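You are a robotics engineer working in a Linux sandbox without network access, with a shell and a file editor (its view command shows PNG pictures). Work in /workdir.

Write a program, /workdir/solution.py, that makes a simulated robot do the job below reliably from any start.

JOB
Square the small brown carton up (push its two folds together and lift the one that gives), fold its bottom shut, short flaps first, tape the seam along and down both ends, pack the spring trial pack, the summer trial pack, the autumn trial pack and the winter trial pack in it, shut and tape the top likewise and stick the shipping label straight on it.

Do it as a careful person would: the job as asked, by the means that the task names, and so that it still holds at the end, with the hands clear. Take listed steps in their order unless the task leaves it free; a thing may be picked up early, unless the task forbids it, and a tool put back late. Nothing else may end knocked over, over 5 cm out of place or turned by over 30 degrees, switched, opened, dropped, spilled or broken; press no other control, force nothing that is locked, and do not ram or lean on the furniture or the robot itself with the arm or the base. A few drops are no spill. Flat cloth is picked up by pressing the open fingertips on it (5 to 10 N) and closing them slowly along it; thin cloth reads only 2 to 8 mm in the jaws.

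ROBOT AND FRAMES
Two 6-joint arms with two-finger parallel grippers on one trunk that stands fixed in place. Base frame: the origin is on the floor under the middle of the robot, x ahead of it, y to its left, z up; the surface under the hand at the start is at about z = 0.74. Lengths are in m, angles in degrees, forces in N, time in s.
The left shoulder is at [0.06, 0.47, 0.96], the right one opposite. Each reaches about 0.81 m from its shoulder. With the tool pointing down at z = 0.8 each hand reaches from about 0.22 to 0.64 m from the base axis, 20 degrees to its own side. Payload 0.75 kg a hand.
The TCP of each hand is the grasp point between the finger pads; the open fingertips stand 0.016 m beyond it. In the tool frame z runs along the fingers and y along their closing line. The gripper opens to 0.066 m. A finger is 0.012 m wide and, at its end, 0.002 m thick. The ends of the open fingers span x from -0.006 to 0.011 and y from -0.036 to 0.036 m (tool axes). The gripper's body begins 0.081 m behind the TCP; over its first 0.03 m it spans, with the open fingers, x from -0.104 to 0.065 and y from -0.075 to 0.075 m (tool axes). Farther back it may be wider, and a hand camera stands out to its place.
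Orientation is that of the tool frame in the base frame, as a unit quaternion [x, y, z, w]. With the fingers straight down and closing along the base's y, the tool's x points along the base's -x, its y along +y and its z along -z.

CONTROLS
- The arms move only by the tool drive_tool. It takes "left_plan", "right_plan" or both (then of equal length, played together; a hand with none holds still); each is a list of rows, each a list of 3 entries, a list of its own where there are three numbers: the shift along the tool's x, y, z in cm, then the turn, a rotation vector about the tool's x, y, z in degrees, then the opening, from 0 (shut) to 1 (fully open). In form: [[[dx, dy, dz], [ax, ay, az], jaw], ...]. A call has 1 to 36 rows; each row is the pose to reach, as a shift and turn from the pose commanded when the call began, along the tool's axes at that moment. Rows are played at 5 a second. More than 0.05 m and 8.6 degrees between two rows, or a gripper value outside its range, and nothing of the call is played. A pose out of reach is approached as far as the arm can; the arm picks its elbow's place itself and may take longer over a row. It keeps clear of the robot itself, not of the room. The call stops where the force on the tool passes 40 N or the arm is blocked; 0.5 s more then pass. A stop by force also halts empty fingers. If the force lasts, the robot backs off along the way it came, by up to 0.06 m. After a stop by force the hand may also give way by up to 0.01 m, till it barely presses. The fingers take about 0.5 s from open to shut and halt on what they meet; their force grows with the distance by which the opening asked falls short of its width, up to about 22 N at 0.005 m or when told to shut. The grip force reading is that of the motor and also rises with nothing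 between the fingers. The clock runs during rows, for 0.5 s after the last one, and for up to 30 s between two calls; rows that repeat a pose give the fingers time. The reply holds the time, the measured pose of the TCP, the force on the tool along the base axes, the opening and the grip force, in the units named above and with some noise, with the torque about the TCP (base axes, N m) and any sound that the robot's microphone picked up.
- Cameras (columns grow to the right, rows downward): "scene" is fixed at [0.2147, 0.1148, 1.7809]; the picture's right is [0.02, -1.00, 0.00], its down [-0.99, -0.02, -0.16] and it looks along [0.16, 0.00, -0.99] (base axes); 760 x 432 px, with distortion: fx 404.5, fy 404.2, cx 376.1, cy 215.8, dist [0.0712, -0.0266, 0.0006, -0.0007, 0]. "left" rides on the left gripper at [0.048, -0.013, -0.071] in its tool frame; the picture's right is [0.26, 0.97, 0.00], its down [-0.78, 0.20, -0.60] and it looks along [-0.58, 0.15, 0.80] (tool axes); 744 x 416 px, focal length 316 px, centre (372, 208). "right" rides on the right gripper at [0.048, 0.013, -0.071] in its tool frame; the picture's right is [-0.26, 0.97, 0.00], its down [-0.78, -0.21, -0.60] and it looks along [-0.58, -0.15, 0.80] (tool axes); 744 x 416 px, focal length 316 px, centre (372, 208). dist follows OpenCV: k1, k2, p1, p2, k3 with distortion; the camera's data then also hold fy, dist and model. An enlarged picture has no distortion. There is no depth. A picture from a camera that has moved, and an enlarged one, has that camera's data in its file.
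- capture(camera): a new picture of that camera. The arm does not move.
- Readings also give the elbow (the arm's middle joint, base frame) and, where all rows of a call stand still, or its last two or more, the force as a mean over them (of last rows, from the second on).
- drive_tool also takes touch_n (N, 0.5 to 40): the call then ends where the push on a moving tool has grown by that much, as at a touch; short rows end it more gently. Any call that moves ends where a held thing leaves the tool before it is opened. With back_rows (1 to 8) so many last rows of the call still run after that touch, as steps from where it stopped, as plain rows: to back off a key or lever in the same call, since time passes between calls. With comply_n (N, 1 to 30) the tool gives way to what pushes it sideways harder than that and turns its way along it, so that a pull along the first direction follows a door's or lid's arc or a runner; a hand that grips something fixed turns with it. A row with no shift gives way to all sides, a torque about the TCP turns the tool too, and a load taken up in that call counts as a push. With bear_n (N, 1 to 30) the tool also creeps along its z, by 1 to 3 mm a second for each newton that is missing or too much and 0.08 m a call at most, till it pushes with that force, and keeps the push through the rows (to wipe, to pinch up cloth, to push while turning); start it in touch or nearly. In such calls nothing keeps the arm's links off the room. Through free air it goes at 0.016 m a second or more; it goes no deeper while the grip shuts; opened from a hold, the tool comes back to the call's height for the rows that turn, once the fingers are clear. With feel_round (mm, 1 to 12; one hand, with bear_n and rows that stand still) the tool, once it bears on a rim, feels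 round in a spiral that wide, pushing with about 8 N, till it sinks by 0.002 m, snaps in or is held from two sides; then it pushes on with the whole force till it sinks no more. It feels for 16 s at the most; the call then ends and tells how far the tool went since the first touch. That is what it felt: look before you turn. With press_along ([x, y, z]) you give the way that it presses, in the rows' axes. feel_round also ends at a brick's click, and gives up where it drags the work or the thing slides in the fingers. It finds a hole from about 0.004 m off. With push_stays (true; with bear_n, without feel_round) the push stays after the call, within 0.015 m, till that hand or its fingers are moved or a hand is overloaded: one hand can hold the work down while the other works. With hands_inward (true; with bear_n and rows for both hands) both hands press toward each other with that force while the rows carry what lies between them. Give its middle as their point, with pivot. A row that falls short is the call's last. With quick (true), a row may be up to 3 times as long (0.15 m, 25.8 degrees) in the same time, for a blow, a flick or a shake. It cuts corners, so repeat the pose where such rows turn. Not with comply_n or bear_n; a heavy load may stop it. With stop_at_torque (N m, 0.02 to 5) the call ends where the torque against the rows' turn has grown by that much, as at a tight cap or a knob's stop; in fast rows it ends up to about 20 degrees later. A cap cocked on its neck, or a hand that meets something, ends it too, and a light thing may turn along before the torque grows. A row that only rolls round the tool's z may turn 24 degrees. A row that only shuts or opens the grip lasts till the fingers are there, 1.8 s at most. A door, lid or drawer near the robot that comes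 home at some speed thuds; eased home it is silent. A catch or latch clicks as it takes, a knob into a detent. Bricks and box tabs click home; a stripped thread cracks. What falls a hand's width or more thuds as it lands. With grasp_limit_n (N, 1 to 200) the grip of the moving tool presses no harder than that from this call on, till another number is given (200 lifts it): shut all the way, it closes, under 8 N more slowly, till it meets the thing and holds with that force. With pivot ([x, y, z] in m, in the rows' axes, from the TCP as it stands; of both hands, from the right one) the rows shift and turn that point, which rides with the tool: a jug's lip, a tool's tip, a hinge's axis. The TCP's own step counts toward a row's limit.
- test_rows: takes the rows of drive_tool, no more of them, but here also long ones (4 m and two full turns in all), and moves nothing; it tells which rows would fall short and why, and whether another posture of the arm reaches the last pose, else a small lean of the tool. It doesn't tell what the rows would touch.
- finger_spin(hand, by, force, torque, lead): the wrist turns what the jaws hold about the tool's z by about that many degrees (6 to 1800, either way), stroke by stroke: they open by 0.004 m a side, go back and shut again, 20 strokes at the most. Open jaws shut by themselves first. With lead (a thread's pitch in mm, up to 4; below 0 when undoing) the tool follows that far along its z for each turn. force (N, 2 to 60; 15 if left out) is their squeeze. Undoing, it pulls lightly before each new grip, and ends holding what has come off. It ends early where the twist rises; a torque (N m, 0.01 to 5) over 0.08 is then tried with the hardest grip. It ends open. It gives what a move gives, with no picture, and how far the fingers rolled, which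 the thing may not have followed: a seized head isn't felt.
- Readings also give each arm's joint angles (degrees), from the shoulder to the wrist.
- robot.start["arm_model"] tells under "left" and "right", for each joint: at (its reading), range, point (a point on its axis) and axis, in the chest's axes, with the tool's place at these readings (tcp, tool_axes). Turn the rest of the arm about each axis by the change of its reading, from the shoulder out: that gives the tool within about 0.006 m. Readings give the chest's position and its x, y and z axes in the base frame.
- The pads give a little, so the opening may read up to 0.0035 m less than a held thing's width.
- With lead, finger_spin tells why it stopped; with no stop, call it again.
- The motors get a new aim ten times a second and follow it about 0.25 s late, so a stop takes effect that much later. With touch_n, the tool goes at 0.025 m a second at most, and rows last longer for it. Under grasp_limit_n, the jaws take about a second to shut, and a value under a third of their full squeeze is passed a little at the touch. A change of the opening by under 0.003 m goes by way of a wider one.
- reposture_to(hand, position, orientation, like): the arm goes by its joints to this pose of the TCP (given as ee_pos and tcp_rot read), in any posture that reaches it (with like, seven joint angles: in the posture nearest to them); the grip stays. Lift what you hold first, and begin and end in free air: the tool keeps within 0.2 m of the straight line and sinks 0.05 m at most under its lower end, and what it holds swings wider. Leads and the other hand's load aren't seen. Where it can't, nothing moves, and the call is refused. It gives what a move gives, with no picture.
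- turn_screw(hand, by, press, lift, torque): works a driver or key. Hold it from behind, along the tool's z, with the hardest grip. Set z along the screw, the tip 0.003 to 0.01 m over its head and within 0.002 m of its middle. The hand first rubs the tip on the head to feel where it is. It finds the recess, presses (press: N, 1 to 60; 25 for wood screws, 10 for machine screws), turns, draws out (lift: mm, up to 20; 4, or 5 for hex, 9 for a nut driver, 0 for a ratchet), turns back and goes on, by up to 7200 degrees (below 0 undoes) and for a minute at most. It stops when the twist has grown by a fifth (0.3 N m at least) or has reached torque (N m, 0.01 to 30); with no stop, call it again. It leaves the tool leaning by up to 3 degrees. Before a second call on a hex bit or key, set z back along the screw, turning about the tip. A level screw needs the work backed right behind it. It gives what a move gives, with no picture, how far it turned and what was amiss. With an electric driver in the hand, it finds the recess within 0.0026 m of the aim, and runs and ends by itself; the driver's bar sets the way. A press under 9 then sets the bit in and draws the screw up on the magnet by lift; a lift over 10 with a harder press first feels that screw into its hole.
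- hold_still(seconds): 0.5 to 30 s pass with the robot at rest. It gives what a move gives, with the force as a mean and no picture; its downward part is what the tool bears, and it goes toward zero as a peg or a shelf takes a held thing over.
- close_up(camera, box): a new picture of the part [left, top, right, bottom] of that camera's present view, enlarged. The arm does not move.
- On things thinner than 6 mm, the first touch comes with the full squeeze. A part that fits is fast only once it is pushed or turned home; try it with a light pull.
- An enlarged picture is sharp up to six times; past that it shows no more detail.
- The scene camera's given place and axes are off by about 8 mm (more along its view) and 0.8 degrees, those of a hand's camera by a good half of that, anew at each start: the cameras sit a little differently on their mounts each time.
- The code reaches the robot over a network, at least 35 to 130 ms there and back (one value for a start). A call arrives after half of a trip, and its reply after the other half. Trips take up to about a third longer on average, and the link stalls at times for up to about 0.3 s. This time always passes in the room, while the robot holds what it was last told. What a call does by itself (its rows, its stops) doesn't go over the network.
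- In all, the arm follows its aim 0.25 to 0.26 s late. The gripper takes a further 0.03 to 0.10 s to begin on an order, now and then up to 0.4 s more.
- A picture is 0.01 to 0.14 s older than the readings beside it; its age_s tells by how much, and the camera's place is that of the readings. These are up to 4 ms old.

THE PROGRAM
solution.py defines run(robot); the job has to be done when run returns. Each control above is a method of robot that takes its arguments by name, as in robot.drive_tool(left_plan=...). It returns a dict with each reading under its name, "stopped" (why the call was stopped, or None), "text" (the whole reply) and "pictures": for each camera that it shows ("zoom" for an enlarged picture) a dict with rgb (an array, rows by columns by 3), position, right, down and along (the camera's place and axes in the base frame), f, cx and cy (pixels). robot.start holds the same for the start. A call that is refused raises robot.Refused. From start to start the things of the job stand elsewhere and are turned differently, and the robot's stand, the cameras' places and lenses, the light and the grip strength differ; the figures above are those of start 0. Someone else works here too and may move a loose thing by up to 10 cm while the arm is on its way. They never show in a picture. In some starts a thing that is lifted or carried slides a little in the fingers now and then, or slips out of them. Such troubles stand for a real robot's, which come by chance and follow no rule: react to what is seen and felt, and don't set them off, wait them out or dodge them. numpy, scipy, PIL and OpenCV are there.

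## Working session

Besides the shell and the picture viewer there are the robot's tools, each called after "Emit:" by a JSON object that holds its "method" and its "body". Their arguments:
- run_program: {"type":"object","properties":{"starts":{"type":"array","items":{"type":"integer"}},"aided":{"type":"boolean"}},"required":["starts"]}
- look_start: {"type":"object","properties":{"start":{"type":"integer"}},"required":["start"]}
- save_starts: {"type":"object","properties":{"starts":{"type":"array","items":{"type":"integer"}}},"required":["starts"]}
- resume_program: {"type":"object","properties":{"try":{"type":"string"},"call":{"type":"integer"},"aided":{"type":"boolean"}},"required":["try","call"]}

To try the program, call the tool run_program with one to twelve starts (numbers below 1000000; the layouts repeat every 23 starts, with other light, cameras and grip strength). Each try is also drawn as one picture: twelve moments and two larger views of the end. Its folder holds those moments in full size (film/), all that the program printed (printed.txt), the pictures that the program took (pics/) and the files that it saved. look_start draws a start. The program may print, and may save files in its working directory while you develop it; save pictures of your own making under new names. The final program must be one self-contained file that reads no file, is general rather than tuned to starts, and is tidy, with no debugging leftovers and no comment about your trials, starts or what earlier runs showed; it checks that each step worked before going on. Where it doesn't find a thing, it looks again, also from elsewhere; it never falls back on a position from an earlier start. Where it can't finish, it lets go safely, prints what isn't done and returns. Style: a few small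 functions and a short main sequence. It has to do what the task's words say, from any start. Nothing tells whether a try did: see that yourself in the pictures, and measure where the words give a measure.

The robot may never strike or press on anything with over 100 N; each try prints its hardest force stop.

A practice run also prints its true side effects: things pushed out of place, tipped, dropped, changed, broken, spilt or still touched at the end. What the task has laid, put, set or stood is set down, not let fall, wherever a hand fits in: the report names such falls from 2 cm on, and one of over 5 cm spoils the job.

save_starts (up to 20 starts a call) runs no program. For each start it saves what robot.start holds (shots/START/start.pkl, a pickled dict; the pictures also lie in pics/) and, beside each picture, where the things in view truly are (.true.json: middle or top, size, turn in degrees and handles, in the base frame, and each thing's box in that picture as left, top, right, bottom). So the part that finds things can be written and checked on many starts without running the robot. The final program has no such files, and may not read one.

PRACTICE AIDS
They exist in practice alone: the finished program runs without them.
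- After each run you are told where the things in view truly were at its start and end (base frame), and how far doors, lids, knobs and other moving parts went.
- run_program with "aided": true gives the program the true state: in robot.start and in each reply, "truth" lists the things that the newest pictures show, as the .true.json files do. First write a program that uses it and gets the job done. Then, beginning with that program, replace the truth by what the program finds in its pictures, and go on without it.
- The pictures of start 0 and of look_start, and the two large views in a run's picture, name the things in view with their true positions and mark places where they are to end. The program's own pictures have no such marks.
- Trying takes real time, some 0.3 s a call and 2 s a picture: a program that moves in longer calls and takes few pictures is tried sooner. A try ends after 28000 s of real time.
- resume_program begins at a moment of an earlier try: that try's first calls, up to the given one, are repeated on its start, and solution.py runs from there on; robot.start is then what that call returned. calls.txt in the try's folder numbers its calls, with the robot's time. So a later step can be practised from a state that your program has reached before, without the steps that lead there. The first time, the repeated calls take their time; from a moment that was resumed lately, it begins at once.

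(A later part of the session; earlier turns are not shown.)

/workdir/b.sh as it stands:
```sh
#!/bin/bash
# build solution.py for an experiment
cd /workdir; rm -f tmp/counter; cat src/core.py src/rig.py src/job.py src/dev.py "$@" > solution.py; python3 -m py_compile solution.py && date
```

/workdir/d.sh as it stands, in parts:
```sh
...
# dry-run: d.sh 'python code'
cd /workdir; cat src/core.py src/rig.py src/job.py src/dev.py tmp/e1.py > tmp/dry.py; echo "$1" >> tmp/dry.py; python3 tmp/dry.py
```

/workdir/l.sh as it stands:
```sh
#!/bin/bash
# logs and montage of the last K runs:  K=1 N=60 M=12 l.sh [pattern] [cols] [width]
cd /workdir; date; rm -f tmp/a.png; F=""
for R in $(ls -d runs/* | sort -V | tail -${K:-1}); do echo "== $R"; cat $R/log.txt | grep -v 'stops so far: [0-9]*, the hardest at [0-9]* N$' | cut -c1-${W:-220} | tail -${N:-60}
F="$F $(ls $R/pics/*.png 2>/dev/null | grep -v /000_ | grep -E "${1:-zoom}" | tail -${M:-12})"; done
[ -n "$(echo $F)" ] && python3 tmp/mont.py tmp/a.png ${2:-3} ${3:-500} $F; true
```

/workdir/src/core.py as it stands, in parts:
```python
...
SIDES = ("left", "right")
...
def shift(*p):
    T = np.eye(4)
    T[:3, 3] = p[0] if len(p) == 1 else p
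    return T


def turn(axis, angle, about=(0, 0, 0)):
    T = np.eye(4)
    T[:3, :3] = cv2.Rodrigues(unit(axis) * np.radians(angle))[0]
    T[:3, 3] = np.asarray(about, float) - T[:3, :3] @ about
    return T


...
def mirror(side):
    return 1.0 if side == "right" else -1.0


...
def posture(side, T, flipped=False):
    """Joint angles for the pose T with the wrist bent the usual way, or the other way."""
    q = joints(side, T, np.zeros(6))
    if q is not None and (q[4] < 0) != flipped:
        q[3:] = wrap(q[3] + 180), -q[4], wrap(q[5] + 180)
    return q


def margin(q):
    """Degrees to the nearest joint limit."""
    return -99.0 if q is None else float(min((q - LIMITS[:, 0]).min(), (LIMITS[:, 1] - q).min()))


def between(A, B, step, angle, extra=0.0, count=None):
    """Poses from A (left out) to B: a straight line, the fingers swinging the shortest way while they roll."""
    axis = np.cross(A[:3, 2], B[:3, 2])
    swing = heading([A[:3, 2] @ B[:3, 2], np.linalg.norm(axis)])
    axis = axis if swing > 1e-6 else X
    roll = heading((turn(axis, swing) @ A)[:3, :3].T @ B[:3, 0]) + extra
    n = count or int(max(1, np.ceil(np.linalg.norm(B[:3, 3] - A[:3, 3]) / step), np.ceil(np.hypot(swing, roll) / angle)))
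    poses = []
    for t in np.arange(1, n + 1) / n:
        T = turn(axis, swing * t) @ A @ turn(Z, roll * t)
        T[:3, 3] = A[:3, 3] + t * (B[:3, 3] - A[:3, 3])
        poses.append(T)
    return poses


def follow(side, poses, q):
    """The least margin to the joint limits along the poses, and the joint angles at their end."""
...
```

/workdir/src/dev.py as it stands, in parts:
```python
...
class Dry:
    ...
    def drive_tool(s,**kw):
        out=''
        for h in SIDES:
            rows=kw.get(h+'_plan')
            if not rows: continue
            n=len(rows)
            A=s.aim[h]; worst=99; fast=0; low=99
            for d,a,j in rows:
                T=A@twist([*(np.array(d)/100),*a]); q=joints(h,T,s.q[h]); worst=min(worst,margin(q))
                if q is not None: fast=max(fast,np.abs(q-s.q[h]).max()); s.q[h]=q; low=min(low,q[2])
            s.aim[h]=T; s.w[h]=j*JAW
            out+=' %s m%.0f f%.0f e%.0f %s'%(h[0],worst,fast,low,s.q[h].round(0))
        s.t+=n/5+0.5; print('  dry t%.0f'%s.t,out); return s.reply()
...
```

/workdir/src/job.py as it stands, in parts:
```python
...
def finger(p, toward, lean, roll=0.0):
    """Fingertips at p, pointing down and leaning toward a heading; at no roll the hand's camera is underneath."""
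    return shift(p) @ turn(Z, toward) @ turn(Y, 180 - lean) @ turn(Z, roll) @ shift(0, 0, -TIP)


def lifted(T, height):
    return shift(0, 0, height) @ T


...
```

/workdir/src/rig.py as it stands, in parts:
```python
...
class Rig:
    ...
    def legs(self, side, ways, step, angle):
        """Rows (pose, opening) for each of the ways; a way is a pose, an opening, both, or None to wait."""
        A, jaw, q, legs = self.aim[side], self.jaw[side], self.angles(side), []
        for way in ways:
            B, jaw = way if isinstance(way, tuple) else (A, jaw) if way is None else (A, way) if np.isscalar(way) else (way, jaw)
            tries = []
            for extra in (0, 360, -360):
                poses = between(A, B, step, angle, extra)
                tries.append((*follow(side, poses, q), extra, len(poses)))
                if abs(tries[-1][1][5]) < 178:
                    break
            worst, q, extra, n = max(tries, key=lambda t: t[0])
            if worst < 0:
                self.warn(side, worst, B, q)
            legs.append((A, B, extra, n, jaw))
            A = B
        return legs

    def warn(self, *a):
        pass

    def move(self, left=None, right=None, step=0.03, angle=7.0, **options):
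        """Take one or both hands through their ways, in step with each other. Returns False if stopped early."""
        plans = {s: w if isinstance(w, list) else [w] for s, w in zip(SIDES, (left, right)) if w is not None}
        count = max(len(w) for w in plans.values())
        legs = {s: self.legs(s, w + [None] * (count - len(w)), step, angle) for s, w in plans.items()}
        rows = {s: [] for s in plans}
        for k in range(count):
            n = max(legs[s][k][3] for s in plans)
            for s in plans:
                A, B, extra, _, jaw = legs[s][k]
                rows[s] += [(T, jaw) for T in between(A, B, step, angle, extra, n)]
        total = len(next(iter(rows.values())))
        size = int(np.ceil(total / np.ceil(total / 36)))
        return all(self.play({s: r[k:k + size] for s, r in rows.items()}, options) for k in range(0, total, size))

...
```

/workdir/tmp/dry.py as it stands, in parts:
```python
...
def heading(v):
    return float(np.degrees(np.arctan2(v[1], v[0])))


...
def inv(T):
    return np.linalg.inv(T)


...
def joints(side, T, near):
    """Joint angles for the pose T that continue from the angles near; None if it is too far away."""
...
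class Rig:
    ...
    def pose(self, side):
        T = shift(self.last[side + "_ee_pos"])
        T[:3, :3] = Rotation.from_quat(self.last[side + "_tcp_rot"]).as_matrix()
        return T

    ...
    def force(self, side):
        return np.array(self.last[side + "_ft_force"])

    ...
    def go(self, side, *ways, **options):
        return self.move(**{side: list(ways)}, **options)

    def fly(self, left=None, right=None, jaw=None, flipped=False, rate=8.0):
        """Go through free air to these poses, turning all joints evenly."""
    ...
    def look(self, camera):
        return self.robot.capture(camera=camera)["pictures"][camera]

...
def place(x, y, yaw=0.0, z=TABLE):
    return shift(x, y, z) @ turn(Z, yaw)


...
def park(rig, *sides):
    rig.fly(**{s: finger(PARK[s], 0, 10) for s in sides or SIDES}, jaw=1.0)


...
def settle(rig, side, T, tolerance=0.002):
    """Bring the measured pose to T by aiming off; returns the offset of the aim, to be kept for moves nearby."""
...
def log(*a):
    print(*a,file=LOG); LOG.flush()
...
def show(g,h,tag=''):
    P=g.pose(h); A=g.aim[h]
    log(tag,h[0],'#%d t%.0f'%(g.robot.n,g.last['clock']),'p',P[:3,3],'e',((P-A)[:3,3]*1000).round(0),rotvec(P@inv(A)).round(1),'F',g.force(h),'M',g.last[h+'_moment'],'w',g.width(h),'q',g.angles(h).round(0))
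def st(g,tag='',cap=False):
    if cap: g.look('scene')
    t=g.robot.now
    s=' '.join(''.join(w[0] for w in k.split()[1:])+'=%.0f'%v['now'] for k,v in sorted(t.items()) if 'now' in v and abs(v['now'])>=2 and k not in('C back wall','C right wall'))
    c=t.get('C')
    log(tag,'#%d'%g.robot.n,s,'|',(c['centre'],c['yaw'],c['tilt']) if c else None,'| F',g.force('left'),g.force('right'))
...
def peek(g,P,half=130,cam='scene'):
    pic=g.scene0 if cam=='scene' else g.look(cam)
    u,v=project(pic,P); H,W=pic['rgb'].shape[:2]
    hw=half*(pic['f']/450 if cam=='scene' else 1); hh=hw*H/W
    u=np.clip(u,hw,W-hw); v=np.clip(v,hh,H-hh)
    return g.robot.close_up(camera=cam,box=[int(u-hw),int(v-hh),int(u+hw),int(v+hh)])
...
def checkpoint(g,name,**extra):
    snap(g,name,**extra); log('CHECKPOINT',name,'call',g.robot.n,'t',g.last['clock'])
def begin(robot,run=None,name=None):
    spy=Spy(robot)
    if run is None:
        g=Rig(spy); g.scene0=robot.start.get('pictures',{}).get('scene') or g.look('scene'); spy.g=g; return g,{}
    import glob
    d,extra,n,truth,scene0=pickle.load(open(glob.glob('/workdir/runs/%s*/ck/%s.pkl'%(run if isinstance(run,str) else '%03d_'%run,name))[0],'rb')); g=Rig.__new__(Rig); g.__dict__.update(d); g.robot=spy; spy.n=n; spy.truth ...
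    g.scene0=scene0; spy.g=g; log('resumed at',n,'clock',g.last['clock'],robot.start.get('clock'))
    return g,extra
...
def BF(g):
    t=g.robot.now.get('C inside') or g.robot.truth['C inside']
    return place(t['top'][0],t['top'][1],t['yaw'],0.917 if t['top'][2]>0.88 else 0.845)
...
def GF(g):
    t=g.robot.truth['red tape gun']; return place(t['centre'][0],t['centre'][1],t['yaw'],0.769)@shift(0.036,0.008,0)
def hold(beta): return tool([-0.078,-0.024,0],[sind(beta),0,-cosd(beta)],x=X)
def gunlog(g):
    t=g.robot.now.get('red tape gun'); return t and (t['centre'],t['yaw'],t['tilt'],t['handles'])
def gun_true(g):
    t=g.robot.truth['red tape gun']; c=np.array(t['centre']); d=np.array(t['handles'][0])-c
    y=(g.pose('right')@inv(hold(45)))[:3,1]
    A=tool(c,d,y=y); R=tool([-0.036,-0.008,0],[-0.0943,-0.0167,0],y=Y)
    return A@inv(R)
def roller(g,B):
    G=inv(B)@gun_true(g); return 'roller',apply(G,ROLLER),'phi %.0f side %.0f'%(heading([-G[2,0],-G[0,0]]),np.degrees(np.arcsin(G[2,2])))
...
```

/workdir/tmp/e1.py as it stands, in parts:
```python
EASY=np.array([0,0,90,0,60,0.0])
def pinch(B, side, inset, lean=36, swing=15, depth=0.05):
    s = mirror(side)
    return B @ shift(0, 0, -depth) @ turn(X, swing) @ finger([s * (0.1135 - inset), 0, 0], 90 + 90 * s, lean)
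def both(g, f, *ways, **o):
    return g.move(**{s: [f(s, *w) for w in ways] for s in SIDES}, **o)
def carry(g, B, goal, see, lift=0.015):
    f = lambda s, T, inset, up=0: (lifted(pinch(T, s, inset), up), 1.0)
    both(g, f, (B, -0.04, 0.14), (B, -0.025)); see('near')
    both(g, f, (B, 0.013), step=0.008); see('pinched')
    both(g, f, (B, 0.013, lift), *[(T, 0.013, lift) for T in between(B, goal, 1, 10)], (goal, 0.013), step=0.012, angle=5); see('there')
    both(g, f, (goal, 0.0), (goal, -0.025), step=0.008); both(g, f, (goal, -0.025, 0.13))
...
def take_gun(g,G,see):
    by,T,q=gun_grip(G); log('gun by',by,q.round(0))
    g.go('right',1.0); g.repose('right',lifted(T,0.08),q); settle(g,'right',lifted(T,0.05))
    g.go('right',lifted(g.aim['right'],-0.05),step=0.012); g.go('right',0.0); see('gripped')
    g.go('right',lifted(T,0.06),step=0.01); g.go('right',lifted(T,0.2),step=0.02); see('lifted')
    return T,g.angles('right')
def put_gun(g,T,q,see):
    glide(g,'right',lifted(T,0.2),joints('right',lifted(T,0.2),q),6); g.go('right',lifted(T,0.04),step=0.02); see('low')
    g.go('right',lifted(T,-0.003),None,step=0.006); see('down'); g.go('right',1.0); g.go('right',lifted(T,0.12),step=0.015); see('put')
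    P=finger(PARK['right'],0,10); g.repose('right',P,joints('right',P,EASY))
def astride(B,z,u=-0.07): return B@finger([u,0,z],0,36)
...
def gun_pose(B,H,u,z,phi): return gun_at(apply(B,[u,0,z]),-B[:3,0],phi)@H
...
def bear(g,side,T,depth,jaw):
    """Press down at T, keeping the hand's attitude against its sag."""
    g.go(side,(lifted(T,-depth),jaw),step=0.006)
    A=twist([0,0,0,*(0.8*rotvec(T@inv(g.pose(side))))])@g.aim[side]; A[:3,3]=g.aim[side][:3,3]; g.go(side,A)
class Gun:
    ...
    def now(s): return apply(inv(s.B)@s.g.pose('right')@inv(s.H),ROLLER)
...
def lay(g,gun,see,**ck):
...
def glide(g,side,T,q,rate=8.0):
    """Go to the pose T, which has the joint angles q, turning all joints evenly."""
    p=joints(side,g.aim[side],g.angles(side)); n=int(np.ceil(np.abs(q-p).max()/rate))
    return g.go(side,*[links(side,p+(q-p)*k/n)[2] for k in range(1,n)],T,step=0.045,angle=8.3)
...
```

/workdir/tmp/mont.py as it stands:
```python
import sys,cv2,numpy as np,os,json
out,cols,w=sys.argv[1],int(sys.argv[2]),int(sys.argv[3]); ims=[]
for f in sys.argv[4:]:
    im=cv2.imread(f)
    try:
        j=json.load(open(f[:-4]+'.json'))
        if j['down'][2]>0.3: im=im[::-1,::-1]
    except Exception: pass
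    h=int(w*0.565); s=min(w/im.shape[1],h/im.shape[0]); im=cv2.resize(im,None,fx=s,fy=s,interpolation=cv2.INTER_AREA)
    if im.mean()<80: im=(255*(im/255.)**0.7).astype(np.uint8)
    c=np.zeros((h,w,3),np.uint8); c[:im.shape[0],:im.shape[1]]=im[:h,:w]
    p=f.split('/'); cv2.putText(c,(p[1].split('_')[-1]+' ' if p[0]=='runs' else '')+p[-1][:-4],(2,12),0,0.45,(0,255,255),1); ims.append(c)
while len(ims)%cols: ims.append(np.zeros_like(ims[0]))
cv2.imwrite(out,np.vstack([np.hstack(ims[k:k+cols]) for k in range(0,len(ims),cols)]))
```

```bash
cd /workdir; M=12 N=50 ./l.sh zoom 4 380
```

```text
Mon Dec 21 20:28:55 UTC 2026
== runs/067_start11
resumed at 229 clock 386.0 386.0
[0.328 0.045 0.845] -95.0
spread #234 bbf=90 ftf=-50 lw=89 rbf=90 | ([0.408, 0.029, 0.792], -95.0, 90) | F [-10.5   5.5   4.3] [10.   3.7 -1. ]
 l #234 t396 p [0.4587 0.0247 0.8881] e [-12. -18.   8.] [-0.9 -0.9 -2. ] F [-10.5   5.5   4.3] M [-0.07, 0.04, 0.01] w 0.0268 q [ 38.  41.  70.  41.  54. 100.]
 r #234 t396 p [0.2385 0.0376 0.8725] e [ 32. -11. -15.] [-1.5  0.3 -3. ] F [10.   3.7 -1. ] M [-0.04, 0.0, -0.03] w 0.0277 q [ 69.  28.  89.   9.  40. 161.]
free #237 ftf=-24 lbf=90 lw=89 | ([0.403, 0.035, 0.792], -95.0, 90) | F [ 3.5 -1.5  0.8] [2.8 0.2 0.6]
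CHECKPOINT spread call 237 t 403.3
spring weight [ 1.9 -0.7 -0.9]
 l #253 t424 p [0.3361 0.0012 0.7974] e [12. -5.  8.] [-1.1 -2.  -0.3] F [ 0.4 -0.1  5.4] M [-0.05, 0.23, -0.08] w 0.0516 q [ 60.  48.  65.  -0.  65. 145.]
set spring #254 bbf=90 fbf=90 ftf=-23 lbf=90 rbf=90 | ([0.402, 0.018, 0.793], -94.0, 90) | F [ 0.4 -0.1  5.4] [1.9 0.6 0.5]
summer weight [ 5.1  0.3 -3.2]
 l #273 t452 p [0.3368 0.056  0.8044] e [10. -6.  4.] [-0.8 -1.9 -0.3] F [ 1.4 -0.5 -0.5] M [0.07, 0.07, -0.01] w 0.0525 q [ 56.  39.  82.  -0.  58. -38.]
set summer #274 bbf=90 fbf=90 ftf=-23 lbf=90 lw=89 rbf=90 | ([0.402, 0.018, 0.792], -94.0, 90) | F [ 1.4 -0.5 -0.5] [ 0.7  0.7 -0.8]
autumn missed
autumn weight [ 0.9 -0.2 -4.3]
 l #308 t497 p [ 0.3345 -0.0165  0.8329] e [12. -4.  5.] [-0.5 -2.   0.1] F [ 2.4 -0.8  9.8] M [0.1, -0.09, 0.01] w 0.0532 q [ 61.  50.  54.  -0.  75. 147.]
set autumn #309 bbf=90 fbf=90 ftf=-23 lbf=90 lw=89 rbf=90 | ([0.403, 0.016, 0.792], -94.0, 90) | F [ 2.4 -0.8  9.8] [ 0.3  0.2 -0.5]
winter weight [ 3.8 -2.2 -3.5]
 l #328 t524 p [0.3427 0.0572 0.8329] e [10. -8.  8.] [-1.4 -2.2 -0.3] F [ 1.2 -1.8  3.6] M [0.24, 0.16, -0.01] w 0.0517 q [ 56.  37.  79.  -0.  63. -38.]
set winter #329 bbf=90 fbf=90 ftf=-23 lbf=90 lw=89 rbf=90 | ([0.402, 0.016, 0.793], -94.0, 90) | F [ 1.2 -1.8  3.6] [-0.2 -0.3 -0.9]
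packed #333 ftf=-23 lbf=90 lw=89 | ([0.403, 0.016, 0.792], -94.0, 90) | F [ 2.6 -1.   1. ] [-0.7 -0.7 -1. ]
[('spring', array([ 0.059,  0.013, -0.078]), 0), ('summer', array([-0.056,  0.008, -0.078]), 0), ('autumn', array([ 0.064,  0.011, -0.038]), 0), ('winter', array([-0.057,  0.012, -0.038]), 0)]
CHECKPOINT packed call 333 t 531.2
ready #336 bbf=90 ftf=-23 lbf=90 lw=89 rbf=90 | ([0.403, 0.016, 0.792], -94.0, 90) | F [ 1.3 -0.7  1.1] [0.5 0.8 0.9]
short #338 bbf=90 ftf=-23 lbf=90 ltf=98 lw=89 rbf=90 rtf=98 | ([0.402, 0.016, 0.793], -94.0, 90) | F [-2.6  1.   6.5] [-1.8  0.   8.6]
aside #340 fbf=90 ftf=-23 lbf=90 ltf=98 lw=89 rbf=90 rtf=98 | ([0.402, 0.016, 0.793], -94.0, 90) | F [-2.2  0.  14.3] [-2.7 -5.1 14.1]
tucked #342 bbf=90 btf=46 fbf=90 ftf=-23 lbf=90 ltf=98 lw=89 rbf=90 rtf=98 | ([0.401, 0.015, 0.796], -93.0, 90) | F [-1.9 -1.8 18.1] [-6.4 -4.4 29.1]
beside #344 bbf=90 btf=48 fbf=90 ftf=-23 ltf=86 lw=89 rbf=90 rtf=98 | ([0.403, 0.013, 0.799], -94.0, 90) | F [-3.1  1.7  2. ] [-8.2 -8.3 24.8]
gripped #346 bbf=90 btf=48 ftf=-26 lbf=90 ltf=86 lw=89 rbf=90 rtf=98 | ([0.404, 0.013, 0.8], -94.0, 90) | F [-5.   1.9  3.5] [-7.9 -6.  23.9]
far #348 bbf=90 btf=48 ftf=37 lbf=90 ltf=86 lw=89 rbf=90 rtf=98 | ([0.403, 0.013, 0.8], -94.0, 90) | F [ 2.6 -0.7  6.5] [-5.3 -5.7 25.6]
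out #350 btf=20 fbf=90 ftf=46 lbf=90 ltf=87 lw=89 rbf=90 rtf=86 | ([0.403, 0.011, 0.793], -92.0, 90) | F [2.9 0.7 0.9] [0.3 1.1 2.4]
near #352 bbf=90 btf=69 ftf=78 lbf=90 ltf=89 lw=89 rbf=90 rtf=89 | ([0.4, 0.008, 0.792], -94.0, 90) | F [ 0.   0.8 12.5] [-3.4 -7.  28.6]
left out #354 bbf=90 btf=70 ftf=39 lbf=90 ltf=88 lw=89 rbf=90 rtf=89 | ([0.401, 0.008, 0.794], -94.0, 90) | F [ 2.3 -1.3 -4.6] [ -8.  -10.4  25.4]
over #356 bbf=90 btf=70 fbf=90 ftf=39 lbf=90 ltf=88 lw=89 rbf=90 rtf=89 | ([0.401, 0.008, 0.794], -94.0, 90) | F [ 1.3 -1.2  2.1] [-7.2 -9.7 25.5]
on #358 bbf=90 btf=70 fbf=90 ftf=59 lbf=90 ltf=88 lw=89 rbf=90 rtf=89 | ([0.402, 0.008, 0.794], -94.0, 90) | F [-4.7 10.8 25.1] [-5.9 -5.9 24.7]
both #360 bbf=90 btf=90 fbf=90 ftf=89 ltf=90 lw=89 rbf=90 rtf=90 | ([0.4, 0.002, 0.792], -93.0, 90) | F [-1.3  2.3 18.6] [ 1.4  1.3 -1.7]
done #363 btf=48 ftf=46 ltf=88 lw=89 rtf=88 | ([0.4, 0.002, 0.792], -93.0, 90) | F [ 4.  -1.7  1.2] [ 0.4 -0.3 -1.6]
CHECKPOINT shut call 363 t 588.0
```

View /workdir/tmp/a.png

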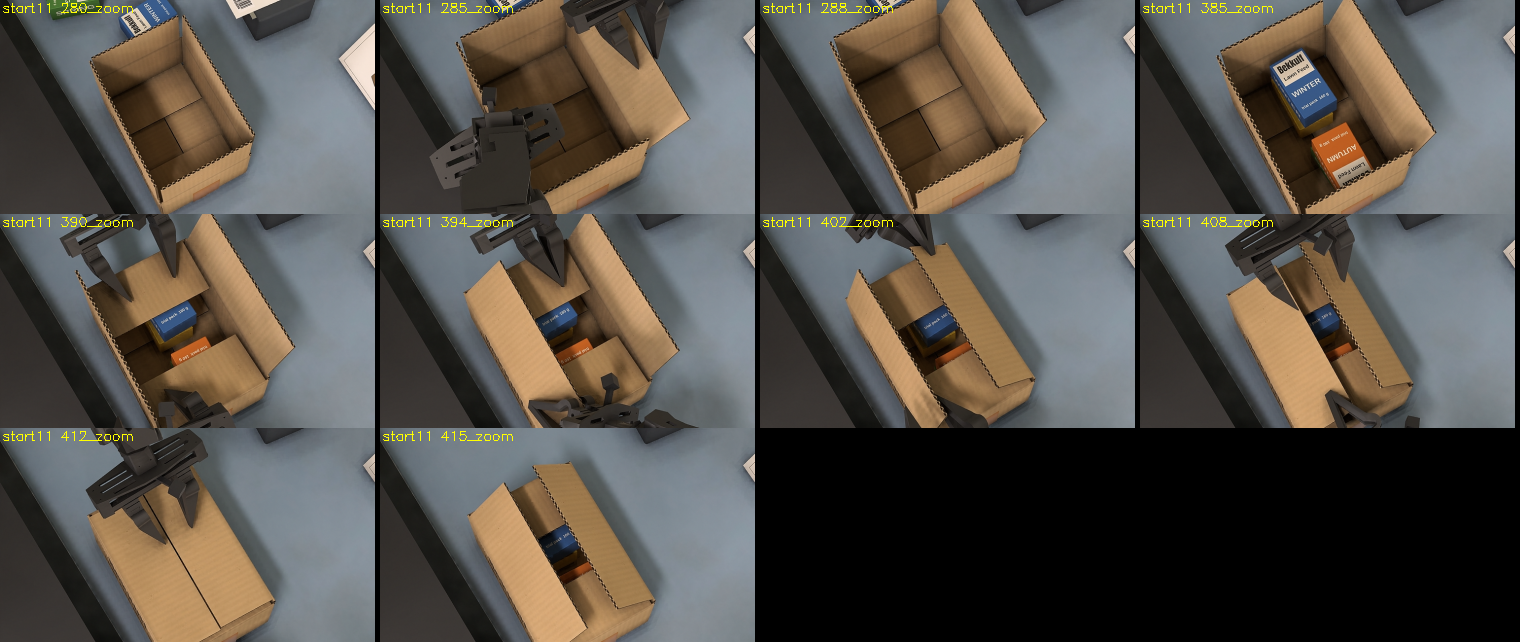

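```bash
cd /workdir; for r in 040 041 042 043; do echo "== $r"; sed -n '/^def run/,$p' runs/$r*/solution.py | cut -c1-250; done | tail -60; cat runs/043*/log.txt | cut -c1-200 | tail -45
```

```text
        peek(g,[0.35,-0.11,0.9],120) if pic else g.look('scene')
        st(g,tag); log('    ',*roller(g,BF(g)),'read',gun.now(),'off',gun.off)
    H=inv(gun_true(g))@g.pose('right'); gun=Gun(g,B,H)
    g.go('left',(astride(B,0.0),0.55),step=0.006); bear(g,'left',astride(B,0.003),0.022,0.55); see('pressed'); show(g,'left')
    gun.B=B=BF(g)
    gun.to(0.15,-0.055,0,step=0.02); see('beside',0)
    gun.to(0.125,-0.055,0,(-0.028,0),0); see('wall',0)
    gun.to(0.125,-0.008,0,(-0.028,0),1); see('up')
    gun.to(0.128,-0.004,0,tries=0); gun.to(0.125,0.025,0,tries=0); gun.to(0.108,0.022,0); see('over',0)
    gun.to(0.106,0.0135,0,(0,-0.02),0); see('top',0)
    gun.to(0.005,0.0135,0,(0,-0.02),1); see('half')
    checkpoint(g,'half',T=x['T'],q=x['q'],B=B,H=H,off=gun.off)
    g.go('left',astride(B,0.06),step=0.008); see('left off')
    g.go('left',(aside(B,0.05),0.0)); bear(g,'left',aside(B,0.003),0.02,0.0); see('aside')
    gun.to(-0.105,0.0135,-12,(0,-0.02),1); see('end')
    checkpoint(g,'end',T=x['T'],q=x['q'],B=B,H=H,off=gun.off)
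    gun.to(-0.112,0.022,-20,tries=0); gun.to(-0.135,0.012,-55); see('corner')
    gun.to(-0.125,-0.008,-55,(0.025,0),1); see('far wall',0)
    gun.to(-0.125,-0.058,-55,(0.025,0),1); see('down')
    gun.to(-0.16,-0.055,-55,tries=0); gun.to(-0.2,0.06,-45,tries=0,step=0.015); see('away')
    checkpoint(g,'away',T=x['T'],q=x['q'],B=B,H=H,off=gun.off)
    g.go('left',lifted(g.aim['left'],0.1),step=0.01); park(g,'left'); gun.to(-0.1,0.1,-20,tries=0,step=0.02); gun.to(0.2,0.1,0,tries=0,step=0.03); see('taped')
    put_gun(g,x['T'],x['q'],lambda t:(g.look('scene'),log(t,gunlog(g)),show(g,'right')))
    see('done'); checkpoint(g,'done')
== 042
def run(robot):
    g,x=begin(robot,'033','both'); no=lambda *a:0
    g.go('left',lifted(g.aim['left'],0.12),step=0.01); park(g); g.look('scene')
    carry(g,BF(g),TAPE,no); park(g); st(g,'turned',True); checkpoint(g,'turned')
    B=BF(g); T,q=take_gun(g,GF(g),no)
    P=gun_pose(B,hold(45),0.16,0.04,10); g.repose('right',P,joints('right',P,EASY))
    g.go('left',(astride(B,0.12),0.9),astride(B,0.06)); settle(g,'left',astride(B,0.06)); g.look('left'); D=g.aim['left']@inv(astride(B,0.06))
    g.go('left',D@astride(B,0.02),(D@astride(B,0.005),0.5),step=0.006); bear(g,'left',astride(B,0.003),0.024,0.5); g.look('left'); g.look('scene'); show(g,'left')
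    checkpoint(g,'pressed',T=T,q=q)
    gun=Gun(g,BF(g),inv(gun_true(g))@g.pose('right'))
    def see(tag,pic=True):
        peek(g,[0.37,-0.11,0.9],120) if pic else g.look('scene')
        t=g.robot.now; log(tag,g.robot.n,[t.get('C %s flap'%k,{}).get('now') for k in ('front bottom','back bottom','front top')],(inv(gun.B)@BF(g))[:2,3],heading(BF(g)[:3,0]).__round__(),*roller(g,BF(g)),'read',gun.now().round(3),'off',gun.off.round
    try: lay(g,gun,see,T=T,q=q)
    except Failed as e: log('FAILED',e); see('failed'); return
    put_gun(g,T,q,lambda t:(g.look('scene'),log(t,gunlog(g)),show(g,'right')))
    see('done'); checkpoint(g,'done')
== 043
def run(robot):
    g,x=begin(robot,'042','118'); no=lambda *a:0
    T=lifted(g.aim['right'],-0.2); q=g.angles('right'); g.look('scene'); B=BF(g); log(gunlog(g))
    P=gun_pose(B,hold(45),0.16,0.04,10)
    if not glide(g,'right',P,joints('right',P,EASY),6): show(g,'right'); return
    show(g,'right')
    g.go('left',(astride(B,0.12),0.9),astride(B,0.06)); settle(g,'left',astride(B,0.06)); g.look('left'); D=g.aim['left']@inv(astride(B,0.06))
    g.go('left',D@astride(B,0.02),(D@astride(B,0.005),0.5),step=0.006); bear(g,'left',astride(B,0.003),0.024,0.5); g.look('left'); g.look('scene'); show(g,'left')
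    checkpoint(g,'pressed',T=T,q=q)
    gun=Gun(g,BF(g),inv(gun_true(g))@g.pose('right'))
    def see(tag,pic=True):
        peek(g,[0.37,-0.11,0.9],120) if pic else g.look('scene')
        t=g.robot.now; log(tag,g.robot.n,[t.get('C %s flap'%k,{}).get('now') for k in ('front bottom','back bottom','front top')],(inv(gun.B)@BF(g))[:2,3],heading(BF(g)[:3,0]).__round__(),*roller(g,BF(g)),'read',gun.now().round(3),'off',gun.off.round
    try: lay(g,gun,see,T=T,q=q)
    except Failed as e: log('FAILED',e); see('failed'); return
    put_gun(g,T,q,lambda t:(g.look('scene'),log(t,gunlog(g)),show(g,'right')))
    see('done'); checkpoint(g,'done')
resumed at 118 clock 208.5 208.6
([0.406, -0.495, 0.942], 19.0, 13, [[0.325, -0.541, 0.962]])
 r #120 t216 p [ 0.5398 -0.2691  1.1168] e [ -1.   0. -15.] [-0.5  2.  -0.4] F [-6.1 -1.  -6.1] M [0.04, -0.04, -0.07] w 0.0219 q [ 11.  11.  76.  35.  64. -39.]
 l #128 t225 p [ 0.3162 -0.0732  0.936 ] e [ 3. -9. 27.] [-3.1 -3.6 -1.5] F [-0.5  3.2 15.2] M [0.01, -0.16, -0.13] w 0.0331 q [ 70.  31.  77. -26.  41.  42.]
CHECKPOINT pressed call 128 t 225.3
beside 132 [88.0, 90.3, 3.3] [0. 0.] -41 roller [ 0.1439 -0.0025 -0.0579] phi 21 side 2 read [ 0.145 -0.    -0.06 ] off [0.002 0.007 0.012] [-5.8 -0.5 -5.4] 15.9
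wall 134 [88.0, 90.3, 3.3] [0. 0.] -41 roller [ 0.1248 -0.0065 -0.0771] phi 14 side 2 read [ 0.113 -0.005 -0.07 ] off [0.002 0.007 0.012] [ 9.6 -1.9 -2.5] 15.6
  #135 drive_tool:  | heard: rip
up 137 [88.0, 90.3, 3.3] [0. 0.] -41 roller [ 0.1249 -0.0009 -0.0194] phi 13 side 2 read [ 0.11   0.001 -0.011] off [0.002 0.012 0.025] [ 1.1 -2.9 -7. ] 15.9
climb 139 [88.0, 90.3, 3.3] [0. 0.] -41 roller [ 0.126   0.0017 -0.009 ] phi 13 side 2 read [ 0.11   0.002 -0.001] off [0.002 0.012 0.025] [ 0.5 -2.3 -6.9] 16.8
climb 141 [88.0, 90.3, 3.3] [0. 0.] -41 roller [ 0.125   0.0009 -0.0004] phi 13 side 2 read [0.108 0.003 0.009] off [0.002 0.012 0.025] [-0.1 -2.7 -4.8] 15.7
  #142 drive_tool:  | heard: rip
climb 143 [88.0, 90.3, 3.3] [0. 0.] -41 roller [0.1176 0.0032 0.0089] phi 14 side 2 read [0.101 0.005 0.019] off [0.002 0.012 0.025] [-1.  -1.7 -6.4] 15.4
top 145 [88.0, 90.3, 3.3] [0. 0.] -41 roller [0.1192 0.005  0.006 ] phi 6 side 1 read [0.108 0.01  0.01 ] off [0.002 0.012 0.025] [ 6.5 -1.5  6.8] 15.8
  #146 drive_tool:  | heard: rip
half 148 [89.7, 90.3, 3.2] [0. 0.] -41 roller [0.0212 0.0018 0.0135] phi -9 side 0 read [0.012 0.003 0.012] off [0.001 0.002 0.025] [4.1 3.4 5.6] 15.9
CHECKPOINT half call 148 t 246.3
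left off 150 [89.7, 90.3, 1.5] [0.0002 0.0028] -41 roller [ 0.0211 -0.0009  0.0135] phi -9 side 0 read [0.012 0.003 0.012] off [0.001 0.002 0.025] [2.7 2.6 5.4] -3.6
aside 157 [89.9, 90.2, None] [0.0002 0.0028] -41 roller [ 0.0214 -0.0036  0.0124] phi -9 side 1 read [0.012 0.002 0.012] off [0.001 0.002 0.025] [3.4 2.5 3.4] 20.1
 l #157 t257 p [ 0.3879 -0.0607  0.9352] e [  6. -12.  42.] [-4.4 -2.7  0.3] F [-0.4  0.2 20.1] M [-0.07, 0.03, -0.1] w 0.0 q [ 46.  40.  68.  58.  54. -90.]
  #158 drive_tool:  | heard: rip, rip, rip
end 160 [89.9, 90.2, None] [0.0002 0.0028] -41 roller [-0.0897 -0.0012  0.0129] phi -18 side 0 read [-0.104 -0.001  0.008] off [-0.002  0.005  0.025] [-1.4 -5.4 -2.4] 21.6
CHECKPOINT end call 160 t 262.9
corner 164 [89.9, 90.3, None] [0.0002 0.0028] -41 roller [-0.1367 -0.0011  0.0259] phi -62 side 1 read [-0.143  0.     0.013] off [0.001 0.005 0.018] [ 0.   4.1 -2.5] 21.6
  #166 drive_tool:  | heard: rip
far wall 167 [89.8, 90.3, None] [0.0002 0.0028] -41 roller [-0.1251 -0.0027 -0.0219] phi -54 side -0 read [-0.117 -0.004 -0.02 ] off [0.001 0.005 0.018] [-7.3 11.3 -4.4] 22.2
  #168 drive_tool:  | heard: rip
down 169 [89.8, 90.3, None] [0.0002 0.0028] -41 roller [-0.1241  0.0019 -0.0558] phi -53 side -2 read [-0.117 -0.003 -0.056] off [0.001 0.005 0.018] [-6.2  4.5 -1.4] 21.1
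  #171 drive_tool:  | heard: snap
away 172 [89.8, 90.3, None] [0.0002 0.0028] -41 roller [-0.1698  0.0024  0.0613] phi -42 side 1 read [-0.162  0.003  0.064] off [0.001 0.005 0.018] [-0.5  1.1 -4.8] 21.3
taped 177 [89.8, 90.3, None] [0.0002 0.0028] -41 roller [ 0.1686 -0.002   0.1048] phi 3 side 2 read [0.174 0.    0.104] off [0.001 0.005 0.018] [-4.9 -1.9 -9.4] 1.0
CHECKPOINT taped call 177 t 295.5
low ([0.415, -0.494, 0.799], 18.0, 12, [[0.334, -0.538, 0.818]])
 r #181 t308 p [ 0.3779 -0.5314  0.8047] e [-4.  1. -4.] [-0.6  1.2  0.5] F [-0.3 -0.5 -2. ] M [-0.26, 0.31, 0.01] w 0.0215 q [-27.  12. 149. 115.  30.  26.]
down ([0.419, -0.493, 0.769], 18.0, 0, [[0.335, -0.538, 0.769]])
 r #183 t310 p [ 0.3803 -0.5302  0.7677] e [-2.  2.  2.] [-0.2 -0.3  0.3] F [-8.6  0.5 18.5] M [-0.14, 0.09, 0.09] w 0.0215 q [-27.  23. 149. 130.  37.   9.]
put ([0.419, -0.493, 0.769], 18.0, 0, [[0.335, -0.538, 0.769]])
 r #186 t314 p [ 0.378  -0.5301  0.8792] e [ -4.   2. -10.] [0.5 1.5 0. ] F [-0.1  0.3 -3.1] M [-0.08, -0.01, -0.14] w 0.0659 q [-27.  -6. 147.  77.  28.  70.]
done 188 [89.8, 90.3, 1.4] [0.0002 0.0028] -41 roller [ 0.2564 -0.1008 -0.1483] phi -90 side -90 read [ 0.034 -0.292 -0.017] off [0.001 0.005 0.018] [ 1.  -0.2 -3.2] 0.3
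CHECKPOINT done call 188 t 316.3
```

```bash
cd /workdir; python3 - <<'EOF'
s=open('tmp/tape.py').read()
s=s.replace("def carry(g, B, goal, see, lift=0.015):","def carry(g, B, goal, see, lift=0.015, k=0.013):").replace("(B, 0.013), step","(B, k), step").replace("(B, 0.013, lift), *[(T, 0.013, lift)","(B, k, lift), *[(T, k, lift)").replace("(goal, 0.013), step","(goal, k), step")
s+='''
def tape(g,see):
    no=lambda *a:0
    B=BF(g); T,q=take_gun(g,GF(g),no); g.look('scene'); log(gunlog(g))
    P=gun_pose(B,hold(45),0.16,0.04,10); glide(g,'right',P,joints('right',P,EASY),6)
    g.fly(astride(B,0.12),jaw=1.0); g.go('left',astride(B,0.06)); settle(g,'left',astride(B,0.06)); g.look('left'); D=g.aim['left']@inv(astride(B,0.06))
    g.go('left',D@astride(B,0.025),(D@astride(B,0.012),0.75),(D@astride(B,0.0),0.55),step=0.006); bear(g,'left',astride(B,0.003),0.024,0.55); g.look('left'); see('pressed'); show(g,'left')
    checkpoint(g,'pressed',T=T,q=q)
    gun=Gun(g,BF(g),inv(gun_true(g))@g.pose('right'))
    def see2(tag,pic=True):
        peek(g,[0.37,-0.11,0.86],120) if pic else g.look('scene')
        t=g.robot.now; log(tag,g.robot.n,[t.get('C %s flap'%k,{}).get('now') for k in ('front top','back top')],(inv(gun.B)@BF(g))[:2,3],heading(BF(g)[:3,0]).__round__(),*roller(g,BF(g)),'read',gun.now().round(3),g.force('right'),g.force('left')[2])
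    lay(g,gun,see2,T=T,q=q)
    put_gun(g,T,q,no); see('done')
'''
open('tmp/tape.py','w').write(s)
EOF
cat > tmp/r1.py <<'EOF'
def run(robot):
    g,x=begin(robot,'067','shut'); g.look('scene')
    def see(tag,pic=1):
        if pic: peek(g,[0.36,-0.06,0.86],130)
        st(g,tag,not pic)
    try:
        carry(g,BF(g),place(0.365,-0.11,-44,0.845),lambda t:see(t,0),0.006,0.02); park(g); see('carried'); log(BF(g)[:3,3]); checkpoint(g,'carried')
        tape(g,see); checkpoint(g,'taped2')
    except Failed as e: log('FAILED',e); see('failed')
EOF
cat tmp/tape.py tmp/flaps.py tmp/pack.py tmp/r1.py > tmp/e1.py; ./b.sh tmp/e1.py
```

```text
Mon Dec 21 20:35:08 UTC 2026
```

Emit:
{"method": "resume_program", "body": {"try": "067_start11", "call": 363, "aided": true}}

```text
start 11: the program ran to its end; ended at 604 s after 6 calls; force stops 2, the hardest at 46 N; side effects: trial carton right top is still touched; picture: runs/068_start11/film.png
truly, at the start (base frame, m): small brown carton middle [0.387, -0.12, 0.742], turned -88.0 degrees; spring trial pack middle [0.31, 0.357, 0.76], turned -109.0 degrees; small brown carton inside top [0.343, -0.122, 0.818], turned -88.0 degrees; summer trial pack middle [0.29, 0.193, 0.76], turned 73.0 degrees; autumn trial pack middle [0.442, 0.344, 0.76], turned 149.0 degrees; winter trial pack middle [0.438, 0.142, 0.76], turned 128.0 degrees; shipping label middle [0.575, 0.172, 0.815], turned -97.0 degrees; small brown carton left wall middle [0.386, -0.085, 0.748], turned to 2.0 degrees (shut 90.0, open 0.0); small brown carton left bottom flap middle [0.301, -0.088, 0.748], turned to 0.0 degrees (shut 90.0, open 0.0); small brown carton front bottom flap middle [0.298, -0.123, 0.742], turned to 0.0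 degrees (shut 90.0, open 0.0); small brown carton left top flap middle [0.471, -0.083, 0.748], turned to 0.0 degrees (shut 90.0, open 0.0); small brown carton front top flap middle [0.476, -0.118, 0.742], turned to 0.0 degrees (shut 90.0, open 0.0); small brown carton back wall middle [0.392, -0.27, 0.751], turned to 178.0 degrees (shut 90.0, open 0.0); small brown carton back bottom flap middle [0.303, -0.273, 0.751], turned to 0.0 degrees (shut 90.0, open 0.0); small brown carton back top flap middle [0.48, -0.267, 0.751], turned to 0.0 degrees (shut 90.0, open 0.0); label feeder middle [0.601, 0.168, 0.777], turned -97.0 degrees
truly, at the end (base frame, m): small brown carton middle [0.451, -0.141, 0.792], turned -157.0 degrees; spring trial pack middle [0.366, -0.104, 0.767], turned -63.0 degrees; summer trial pack middle [0.473, -0.057, 0.767], turned -67.0 degrees; autumn trial pack middle [0.364, -0.104, 0.807], turned 114.0 degrees; winter trial pack middle [0.481, -0.061, 0.807], turned -69.0 degrees; shipping label middle [0.575, 0.172, 0.815], turned -97.0 degrees; small brown carton right top flap middle [0.352, -0.099, 0.834], turned to 97.4 degrees (shut 90.0, open 0.0); small brown carton back top flap middle [0.392, -0.009, 0.88], turned to 15.0 degrees (shut 90.0, open 0.0); small brown carton right wall middle [0.317, -0.115, 0.792], turned to 89.1 degrees (shut 90.0, open 0.0); small brown carton back wall middle [0.388, 0.0, 0.792], turned to 90.9 degrees (shut 90.0, open 0.0); small brown carton front top flap middle [0.44, -0.116, 0.87], turned to 45.0 degrees (shut 90.0, open 0.0); small brown carton back bottom flap middle [0.403, -0.035, 0.742], turned to 90.0 degrees (shut 90.0, open 0.0); small brown carton left top flap middle [0.487, -0.042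, 0.841], turned to 87.3 degrees (shut 90.0, open 0.0); small brown carton front bottom flap middle [0.436, -0.106, 0.742], turned to 90.0 degrees (shut 90.0, open 0.0); small brown carton left bottom flap middle [0.487, -0.042, 0.745], turned to 89.7 degrees (shut 90.0, open 0.0); small brown carton left wall middle [0.522, -0.026, 0.792], turned to 89.1 degrees (shut 90.0, open 0.0)
truly, parts that move: small brown carton left wall turns from 90 (shut) to 0 (open) degrees: 2 at the start, 2 to 89.2 on the way, 89.1 at the end; small brown carton left bottom flap turns from 90 (shut) to 0 (open) degrees: 0 at the start, 0 to 89.7 on the way, 89.7 at the end; small brown carton front bottom flap turns from 90 (shut) to 0 (open) degrees: 0 at the start, 0 to 90 on the way, 90 at the end; small brown carton left top flap turns from 90 (shut) to 0 (open) degrees: 0 at the start, 0 to 98.2 on the way, 87.3 at the end; small brown carton front top flap turns from 90 (shut) to 0 (open) degrees: 0 at the start, -50.5 to 76.2 on the way, 45 at the end; small brown carton back wall turns from 90 (shut) to 0 (open) degrees: 178 at the start, 90.8 to 178 on the way, 90.9 at the end; small brown carton back bottom flap turns from 90 (shut) to 0 (open) degrees: 0 at the start, 0 to 90 on the way, 90 at the end; small brown carton back top flap turns from 90 (shut) to 0 (open) degrees: 0 at the start, -1.9 to 70.3 on the way, 15 at the end
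```

```bash
cd /workdir; M=12 N=50 W=190 ./l.sh zoom 4 380
```

```text
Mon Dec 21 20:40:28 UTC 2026
== runs/068_start11
resumed at 363 clock 588.0 587.1
  LIMIT right -2.9 [ 0.3085 -0.1445  0.8075] [ 50.  17. 135. 149.  12. 178.]
near #367 bbf=90 btf=15 fbf=90 ftf=54 lbf=90 ltf=88 rtf=98 | ([0.451, -0.141, 0.792], -157.0, 90) | F [ 0.9 -0.8  0.9] [ 2.6 -0.2 27.6]
  LIMIT right -3.6 [ 0.3171 -0.1004  0.8075] [  54.   22.  126.  149.    7. -179.]
  #368 drive_tool: stopped in row 4 (right hand): the force on the tool passed its limit at 46 N (the reading | 
FAILED stopped in row 4 (right hand): the force on the tool passed its limit at 46 N (the readings are from after the stop); the commanded pose is now the measured one
failed #369 bbf=90 btf=15 fbf=90 ftf=45 lbf=90 ltf=87 rtf=97 | ([0.451, -0.141, 0.792], -157.0, 90) | F [-0.2  0.6 -0.1] [-0.4 -0.4  3.5]
```

View /workdir/tmp/a.png

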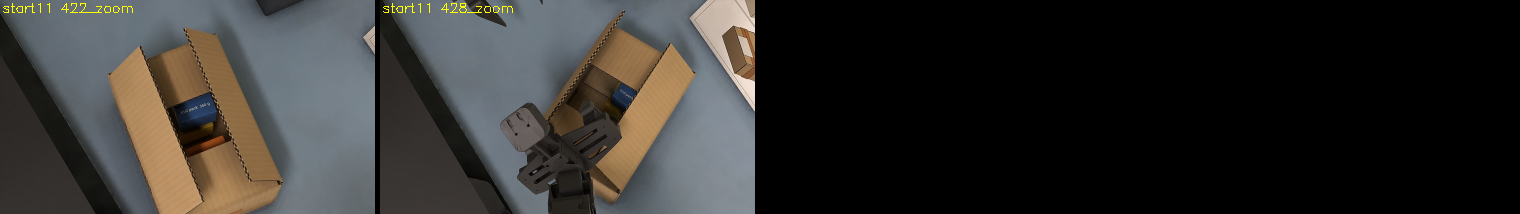

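```bash
cd /workdir; cat > tmp/k.py <<'EOF'
exec(open('src/core.py').read()); exec(open('src/rig.py').read()); exec(open('src/job.py').read())
def score(side,poses):
    best=(-999,)
    for fl in (False,True):
        q=posture(side,poses[0],fl)
        if q is None: continue
        w=99; s=99; e=999
        for T in poses:
            q=joints(side,T,q)
            if q is None: w=-99; break
            w=min(w,margin(q)); s=min(s,abs(q[4])); e=min(e,q[2])
        best=max(best,(min(w,s*1.3,e-20),fl,round(w),round(s),round(e)))
    return best
rng=np.random.default_rng(0)
for side in SIDES:
    res=[]
    for lean in (25,30,36,42,50,58):
      for swing in (-30,-15,0,15,30):
        for roll in (0,180):
            sc=[]
            for z in (0.917,0.845):
              for A in (place(0.34,0.0,-90,z),place(0.32,0.03,-97,z),place(0.36,0.02,-75,z)):
                for G in (place(0.38,-0.11,-44,z),place(0.40,-0.13,-40,z)):
                    f=lambda B,i,up=0: lifted(B@shift(0,0,-0.05)@turn(X,swing)@finger([mirror(side)*(0.1135-i),0,0],90+90*mirror(side),lean,roll),up)
                    sc.append(score(side,[f(A,-0.04,0.14),f(A,-0.03,0.07),f(A,-0.025)]+[f(B,0.015) for B in between(A,G,1,10)]+[f(G,-0.025),f(G,-0.025,0.07),f(G,-0.025,0.13)]))
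            res.append((min(sc),lean,swing,roll,set(s[1] for s in sc if len(s)>1)))
    for r in sorted(res,key=lambda r:-r[0][0])[:9]: print(side,np.round(r[0][0]),r[0][1:],r[1:])
EOF
python3 tmp/k.py; sed -n '/^def run/,$p' runs/050*/solution.py | cut -c1-200
```

```text
left 27.0 (False, 29, 21, 87) (25, -30, 0, {False})
left 26.0 (False, 26, 20, 74) (25, 0, 0, {False})
left 26.0 (False, 33, 20, 90) (25, -15, 0, {False})
left 25.0 (True, 37, 19, 99) (58, 0, 0, {True})
left 25.0 (True, 25, 33, 93) (58, 15, 0, {True})
left 21.0 (True, 30, 16, 111) (58, -15, 0, {True})
left 19.0 (True, 30, 15, 89) (58, 30, 0, {True})
left 18.0 (False, 30, 14, 91) (30, -30, 0, {False})
left 17.0 (False, 33, 13, 90) (30, 0, 0, {False})
right 15.0 (False, 21, 12, 46) (42, 15, 180, {False})
right 11.0 (True, 14, 9, 62) (36, 15, 0, {False, True})
right 11.0 (False, 20, 9, 62) (36, 15, 180, {False})
right 10.0 (False, 27, 8, 69) (25, 15, 0, {False})
right 10.0 (False, 15, 8, 69) (25, 15, 180, {False})
right 10.0 (False, 12, 34, 30) (25, 0, 0, {False})
right 10.0 (False, 12, 34, 30) (25, 0, 180, {False})
right 10.0 (False, 10, 20, 50) (50, 15, 180, {False})
right 9.0 (True, 9, 12, 57) (42, 15, 0, {False, True})
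def run(robot):
    g,x=begin(robot,'043','done'); g.look('scene')
    def see(tag): peek(g,[0.36,0.02,0.85],130); st(g,tag)
    no=lambda t:0
    try:
        for k in range(3):
            try:
                g.look('scene'); P=TP(g,'winter trial pack'); grip=take_pack(g,P); set_pack(g,place(0.40,0.25,90)@grip); park(g,'left'); break
            except Stopped: g.go('left',(lifted(g.aim['left'],0.05),1.0))
        carry(g,BF(g),place(0.34,0.0,-90,0.917),no); see('carried'); checkpoint(g,'carried')
        lay_down(g,BF(g),place(0.42,0.0,-90,TABLE+0.0785),no); see('lying'); checkpoint(g,'lying')
        stand_up(g,lying(g),place(0.33,0.045,-90,TABLE+0.0505+0.007),no); park(g); see('upright'); checkpoint(g,'upright')
        spread(g,BF(g),see); park(g); see('spread'); checkpoint(g,'spread')
        pack(g,see); see('packed'); checkpoint(g,'packed')
    except Failed as e: log('FAILED',e); see('failed')
```

```bash
cd /workdir; python3 - <<'EOF'
s=open('src/rig.py').read()
a=s.index("            tries = []"); b=s.index("            A = B\n        return legs")
s=s[:a]+'''            poses = between(A, B, step, angle)
            worst, q = follow(side, poses, q)
            if worst < 0:
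                self.warn(side, worst, B, q)
            legs.append((A, B, len(poses), jaw))
'''+s[b:]
s=s.replace("legs[s][k][3] for","legs[s][k][2] for").replace("A, B, extra, _, jaw = legs","A, B, _, jaw = legs").replace("between(A, B, step, angle, extra, n)","between(A, B, step, angle, n)")
open('src/rig.py','w').write(s)
s=open('src/core.py').read()
s=s.replace("def between(A, B, step, angle, extra=0.0, count=None)","def between(A, B, step, angle, count=None)").replace(" @ B[:3, 0]) + extra"," @ B[:3, 0])")
open('src/core.py','w').write(s)
s=open('tmp/tape.py').read()
a=s.index("def pinch"); b=s.index("def both")
s=s[:a]+'''def pinch(B, side, inset):
    lean, swing, roll = (42, 15, 180) if side == "right" else (30, 0, 0)
    return B @ shift(0, 0, -0.05) @ turn(X, swing) @ finger([mirror(side) * (0.1135 - inset), 0, 0], 90 + 90 * mirror(side), lean, roll)
'''+s[b:]
s=s.replace("both(g, f, (B, -0.04, 0.14), (B, -0.025)); see('near')","g.fly(**{s:f(s,B,-0.04,0.14)[0] for s in SIDES},jaw=1.0); both(g, f, (B, -0.025)); see('near')")
open('tmp/tape.py','w').write(s)
s=open('src/dev.py').read()
s=s.replace("out+=' %s m%.0f f%.0f e%.0f %s'%(h[0],worst,fast,low,s.q[h].round(0))","out+=' %s m%.0f f%.0f e%.0f %s'%(h[0],worst,fast,low,s.q[h].round(0).astype(int))")
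open('src/dev.py','w').write(s)
EOF
cat tmp/tape.py tmp/flaps.py tmp/pack.py tmp/r1.py > tmp/e1.py; ./b.sh tmp/e1.py; ./d.sh "
g=dry(); B=place(0.365,-0.11,-44,0.845); carry(g,place(0.323,0.006,-93,0.845),B,lambda t:0); park(g); g.fly(astride(B,0.12),jaw=1.0); g.go('left',astride(B,0.0),astride(B,0.05),aside(B,0.04),aside(B,-0.03))"
```

```text
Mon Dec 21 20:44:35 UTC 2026
  dry t5  l m45 f4 e99 [ 36   3 114  33  51 -75] r m46 f3 e99 [ 41  -6 131  56  25  82]
  dry t7  l m49 f6 e99 [ 38  21 120  53  31 -99] r m42 f18 e99 [ 43  20 135 129  24   6]
  dry t8  l m46 f2 e99 [ 43  24 115  50  30 -91] r m44 f1 e99 [ 48  23 129 130  20  10]
  dry t13  l m34 f14 e91 [ 70  36  92 -29  28  49] r m27 f12 e86 [19 43 86 47 69 33]
  dry t14  l m35 f2 e93 [ 73  31 101 -35  25  58] r m24 f1 e81 [16 46 81 45 73 33]
  dry t16  l m42 f5 e94 [ 73  18  94 -21  43  41] r m27 f3 e76 [16 33 76 43 86 45]
  dry t20  l m44 f4 e96 [ 19 -27 116  -3  82  19] r m40 f4 e78 [ 19 -27 116  -3  82  19]
  dry t23  l m45 f4 e78 [ 70  25  78 -21  46  36]
  dry t27  l m21 f18 e71 [  44   49   72   61   52 -102]
```

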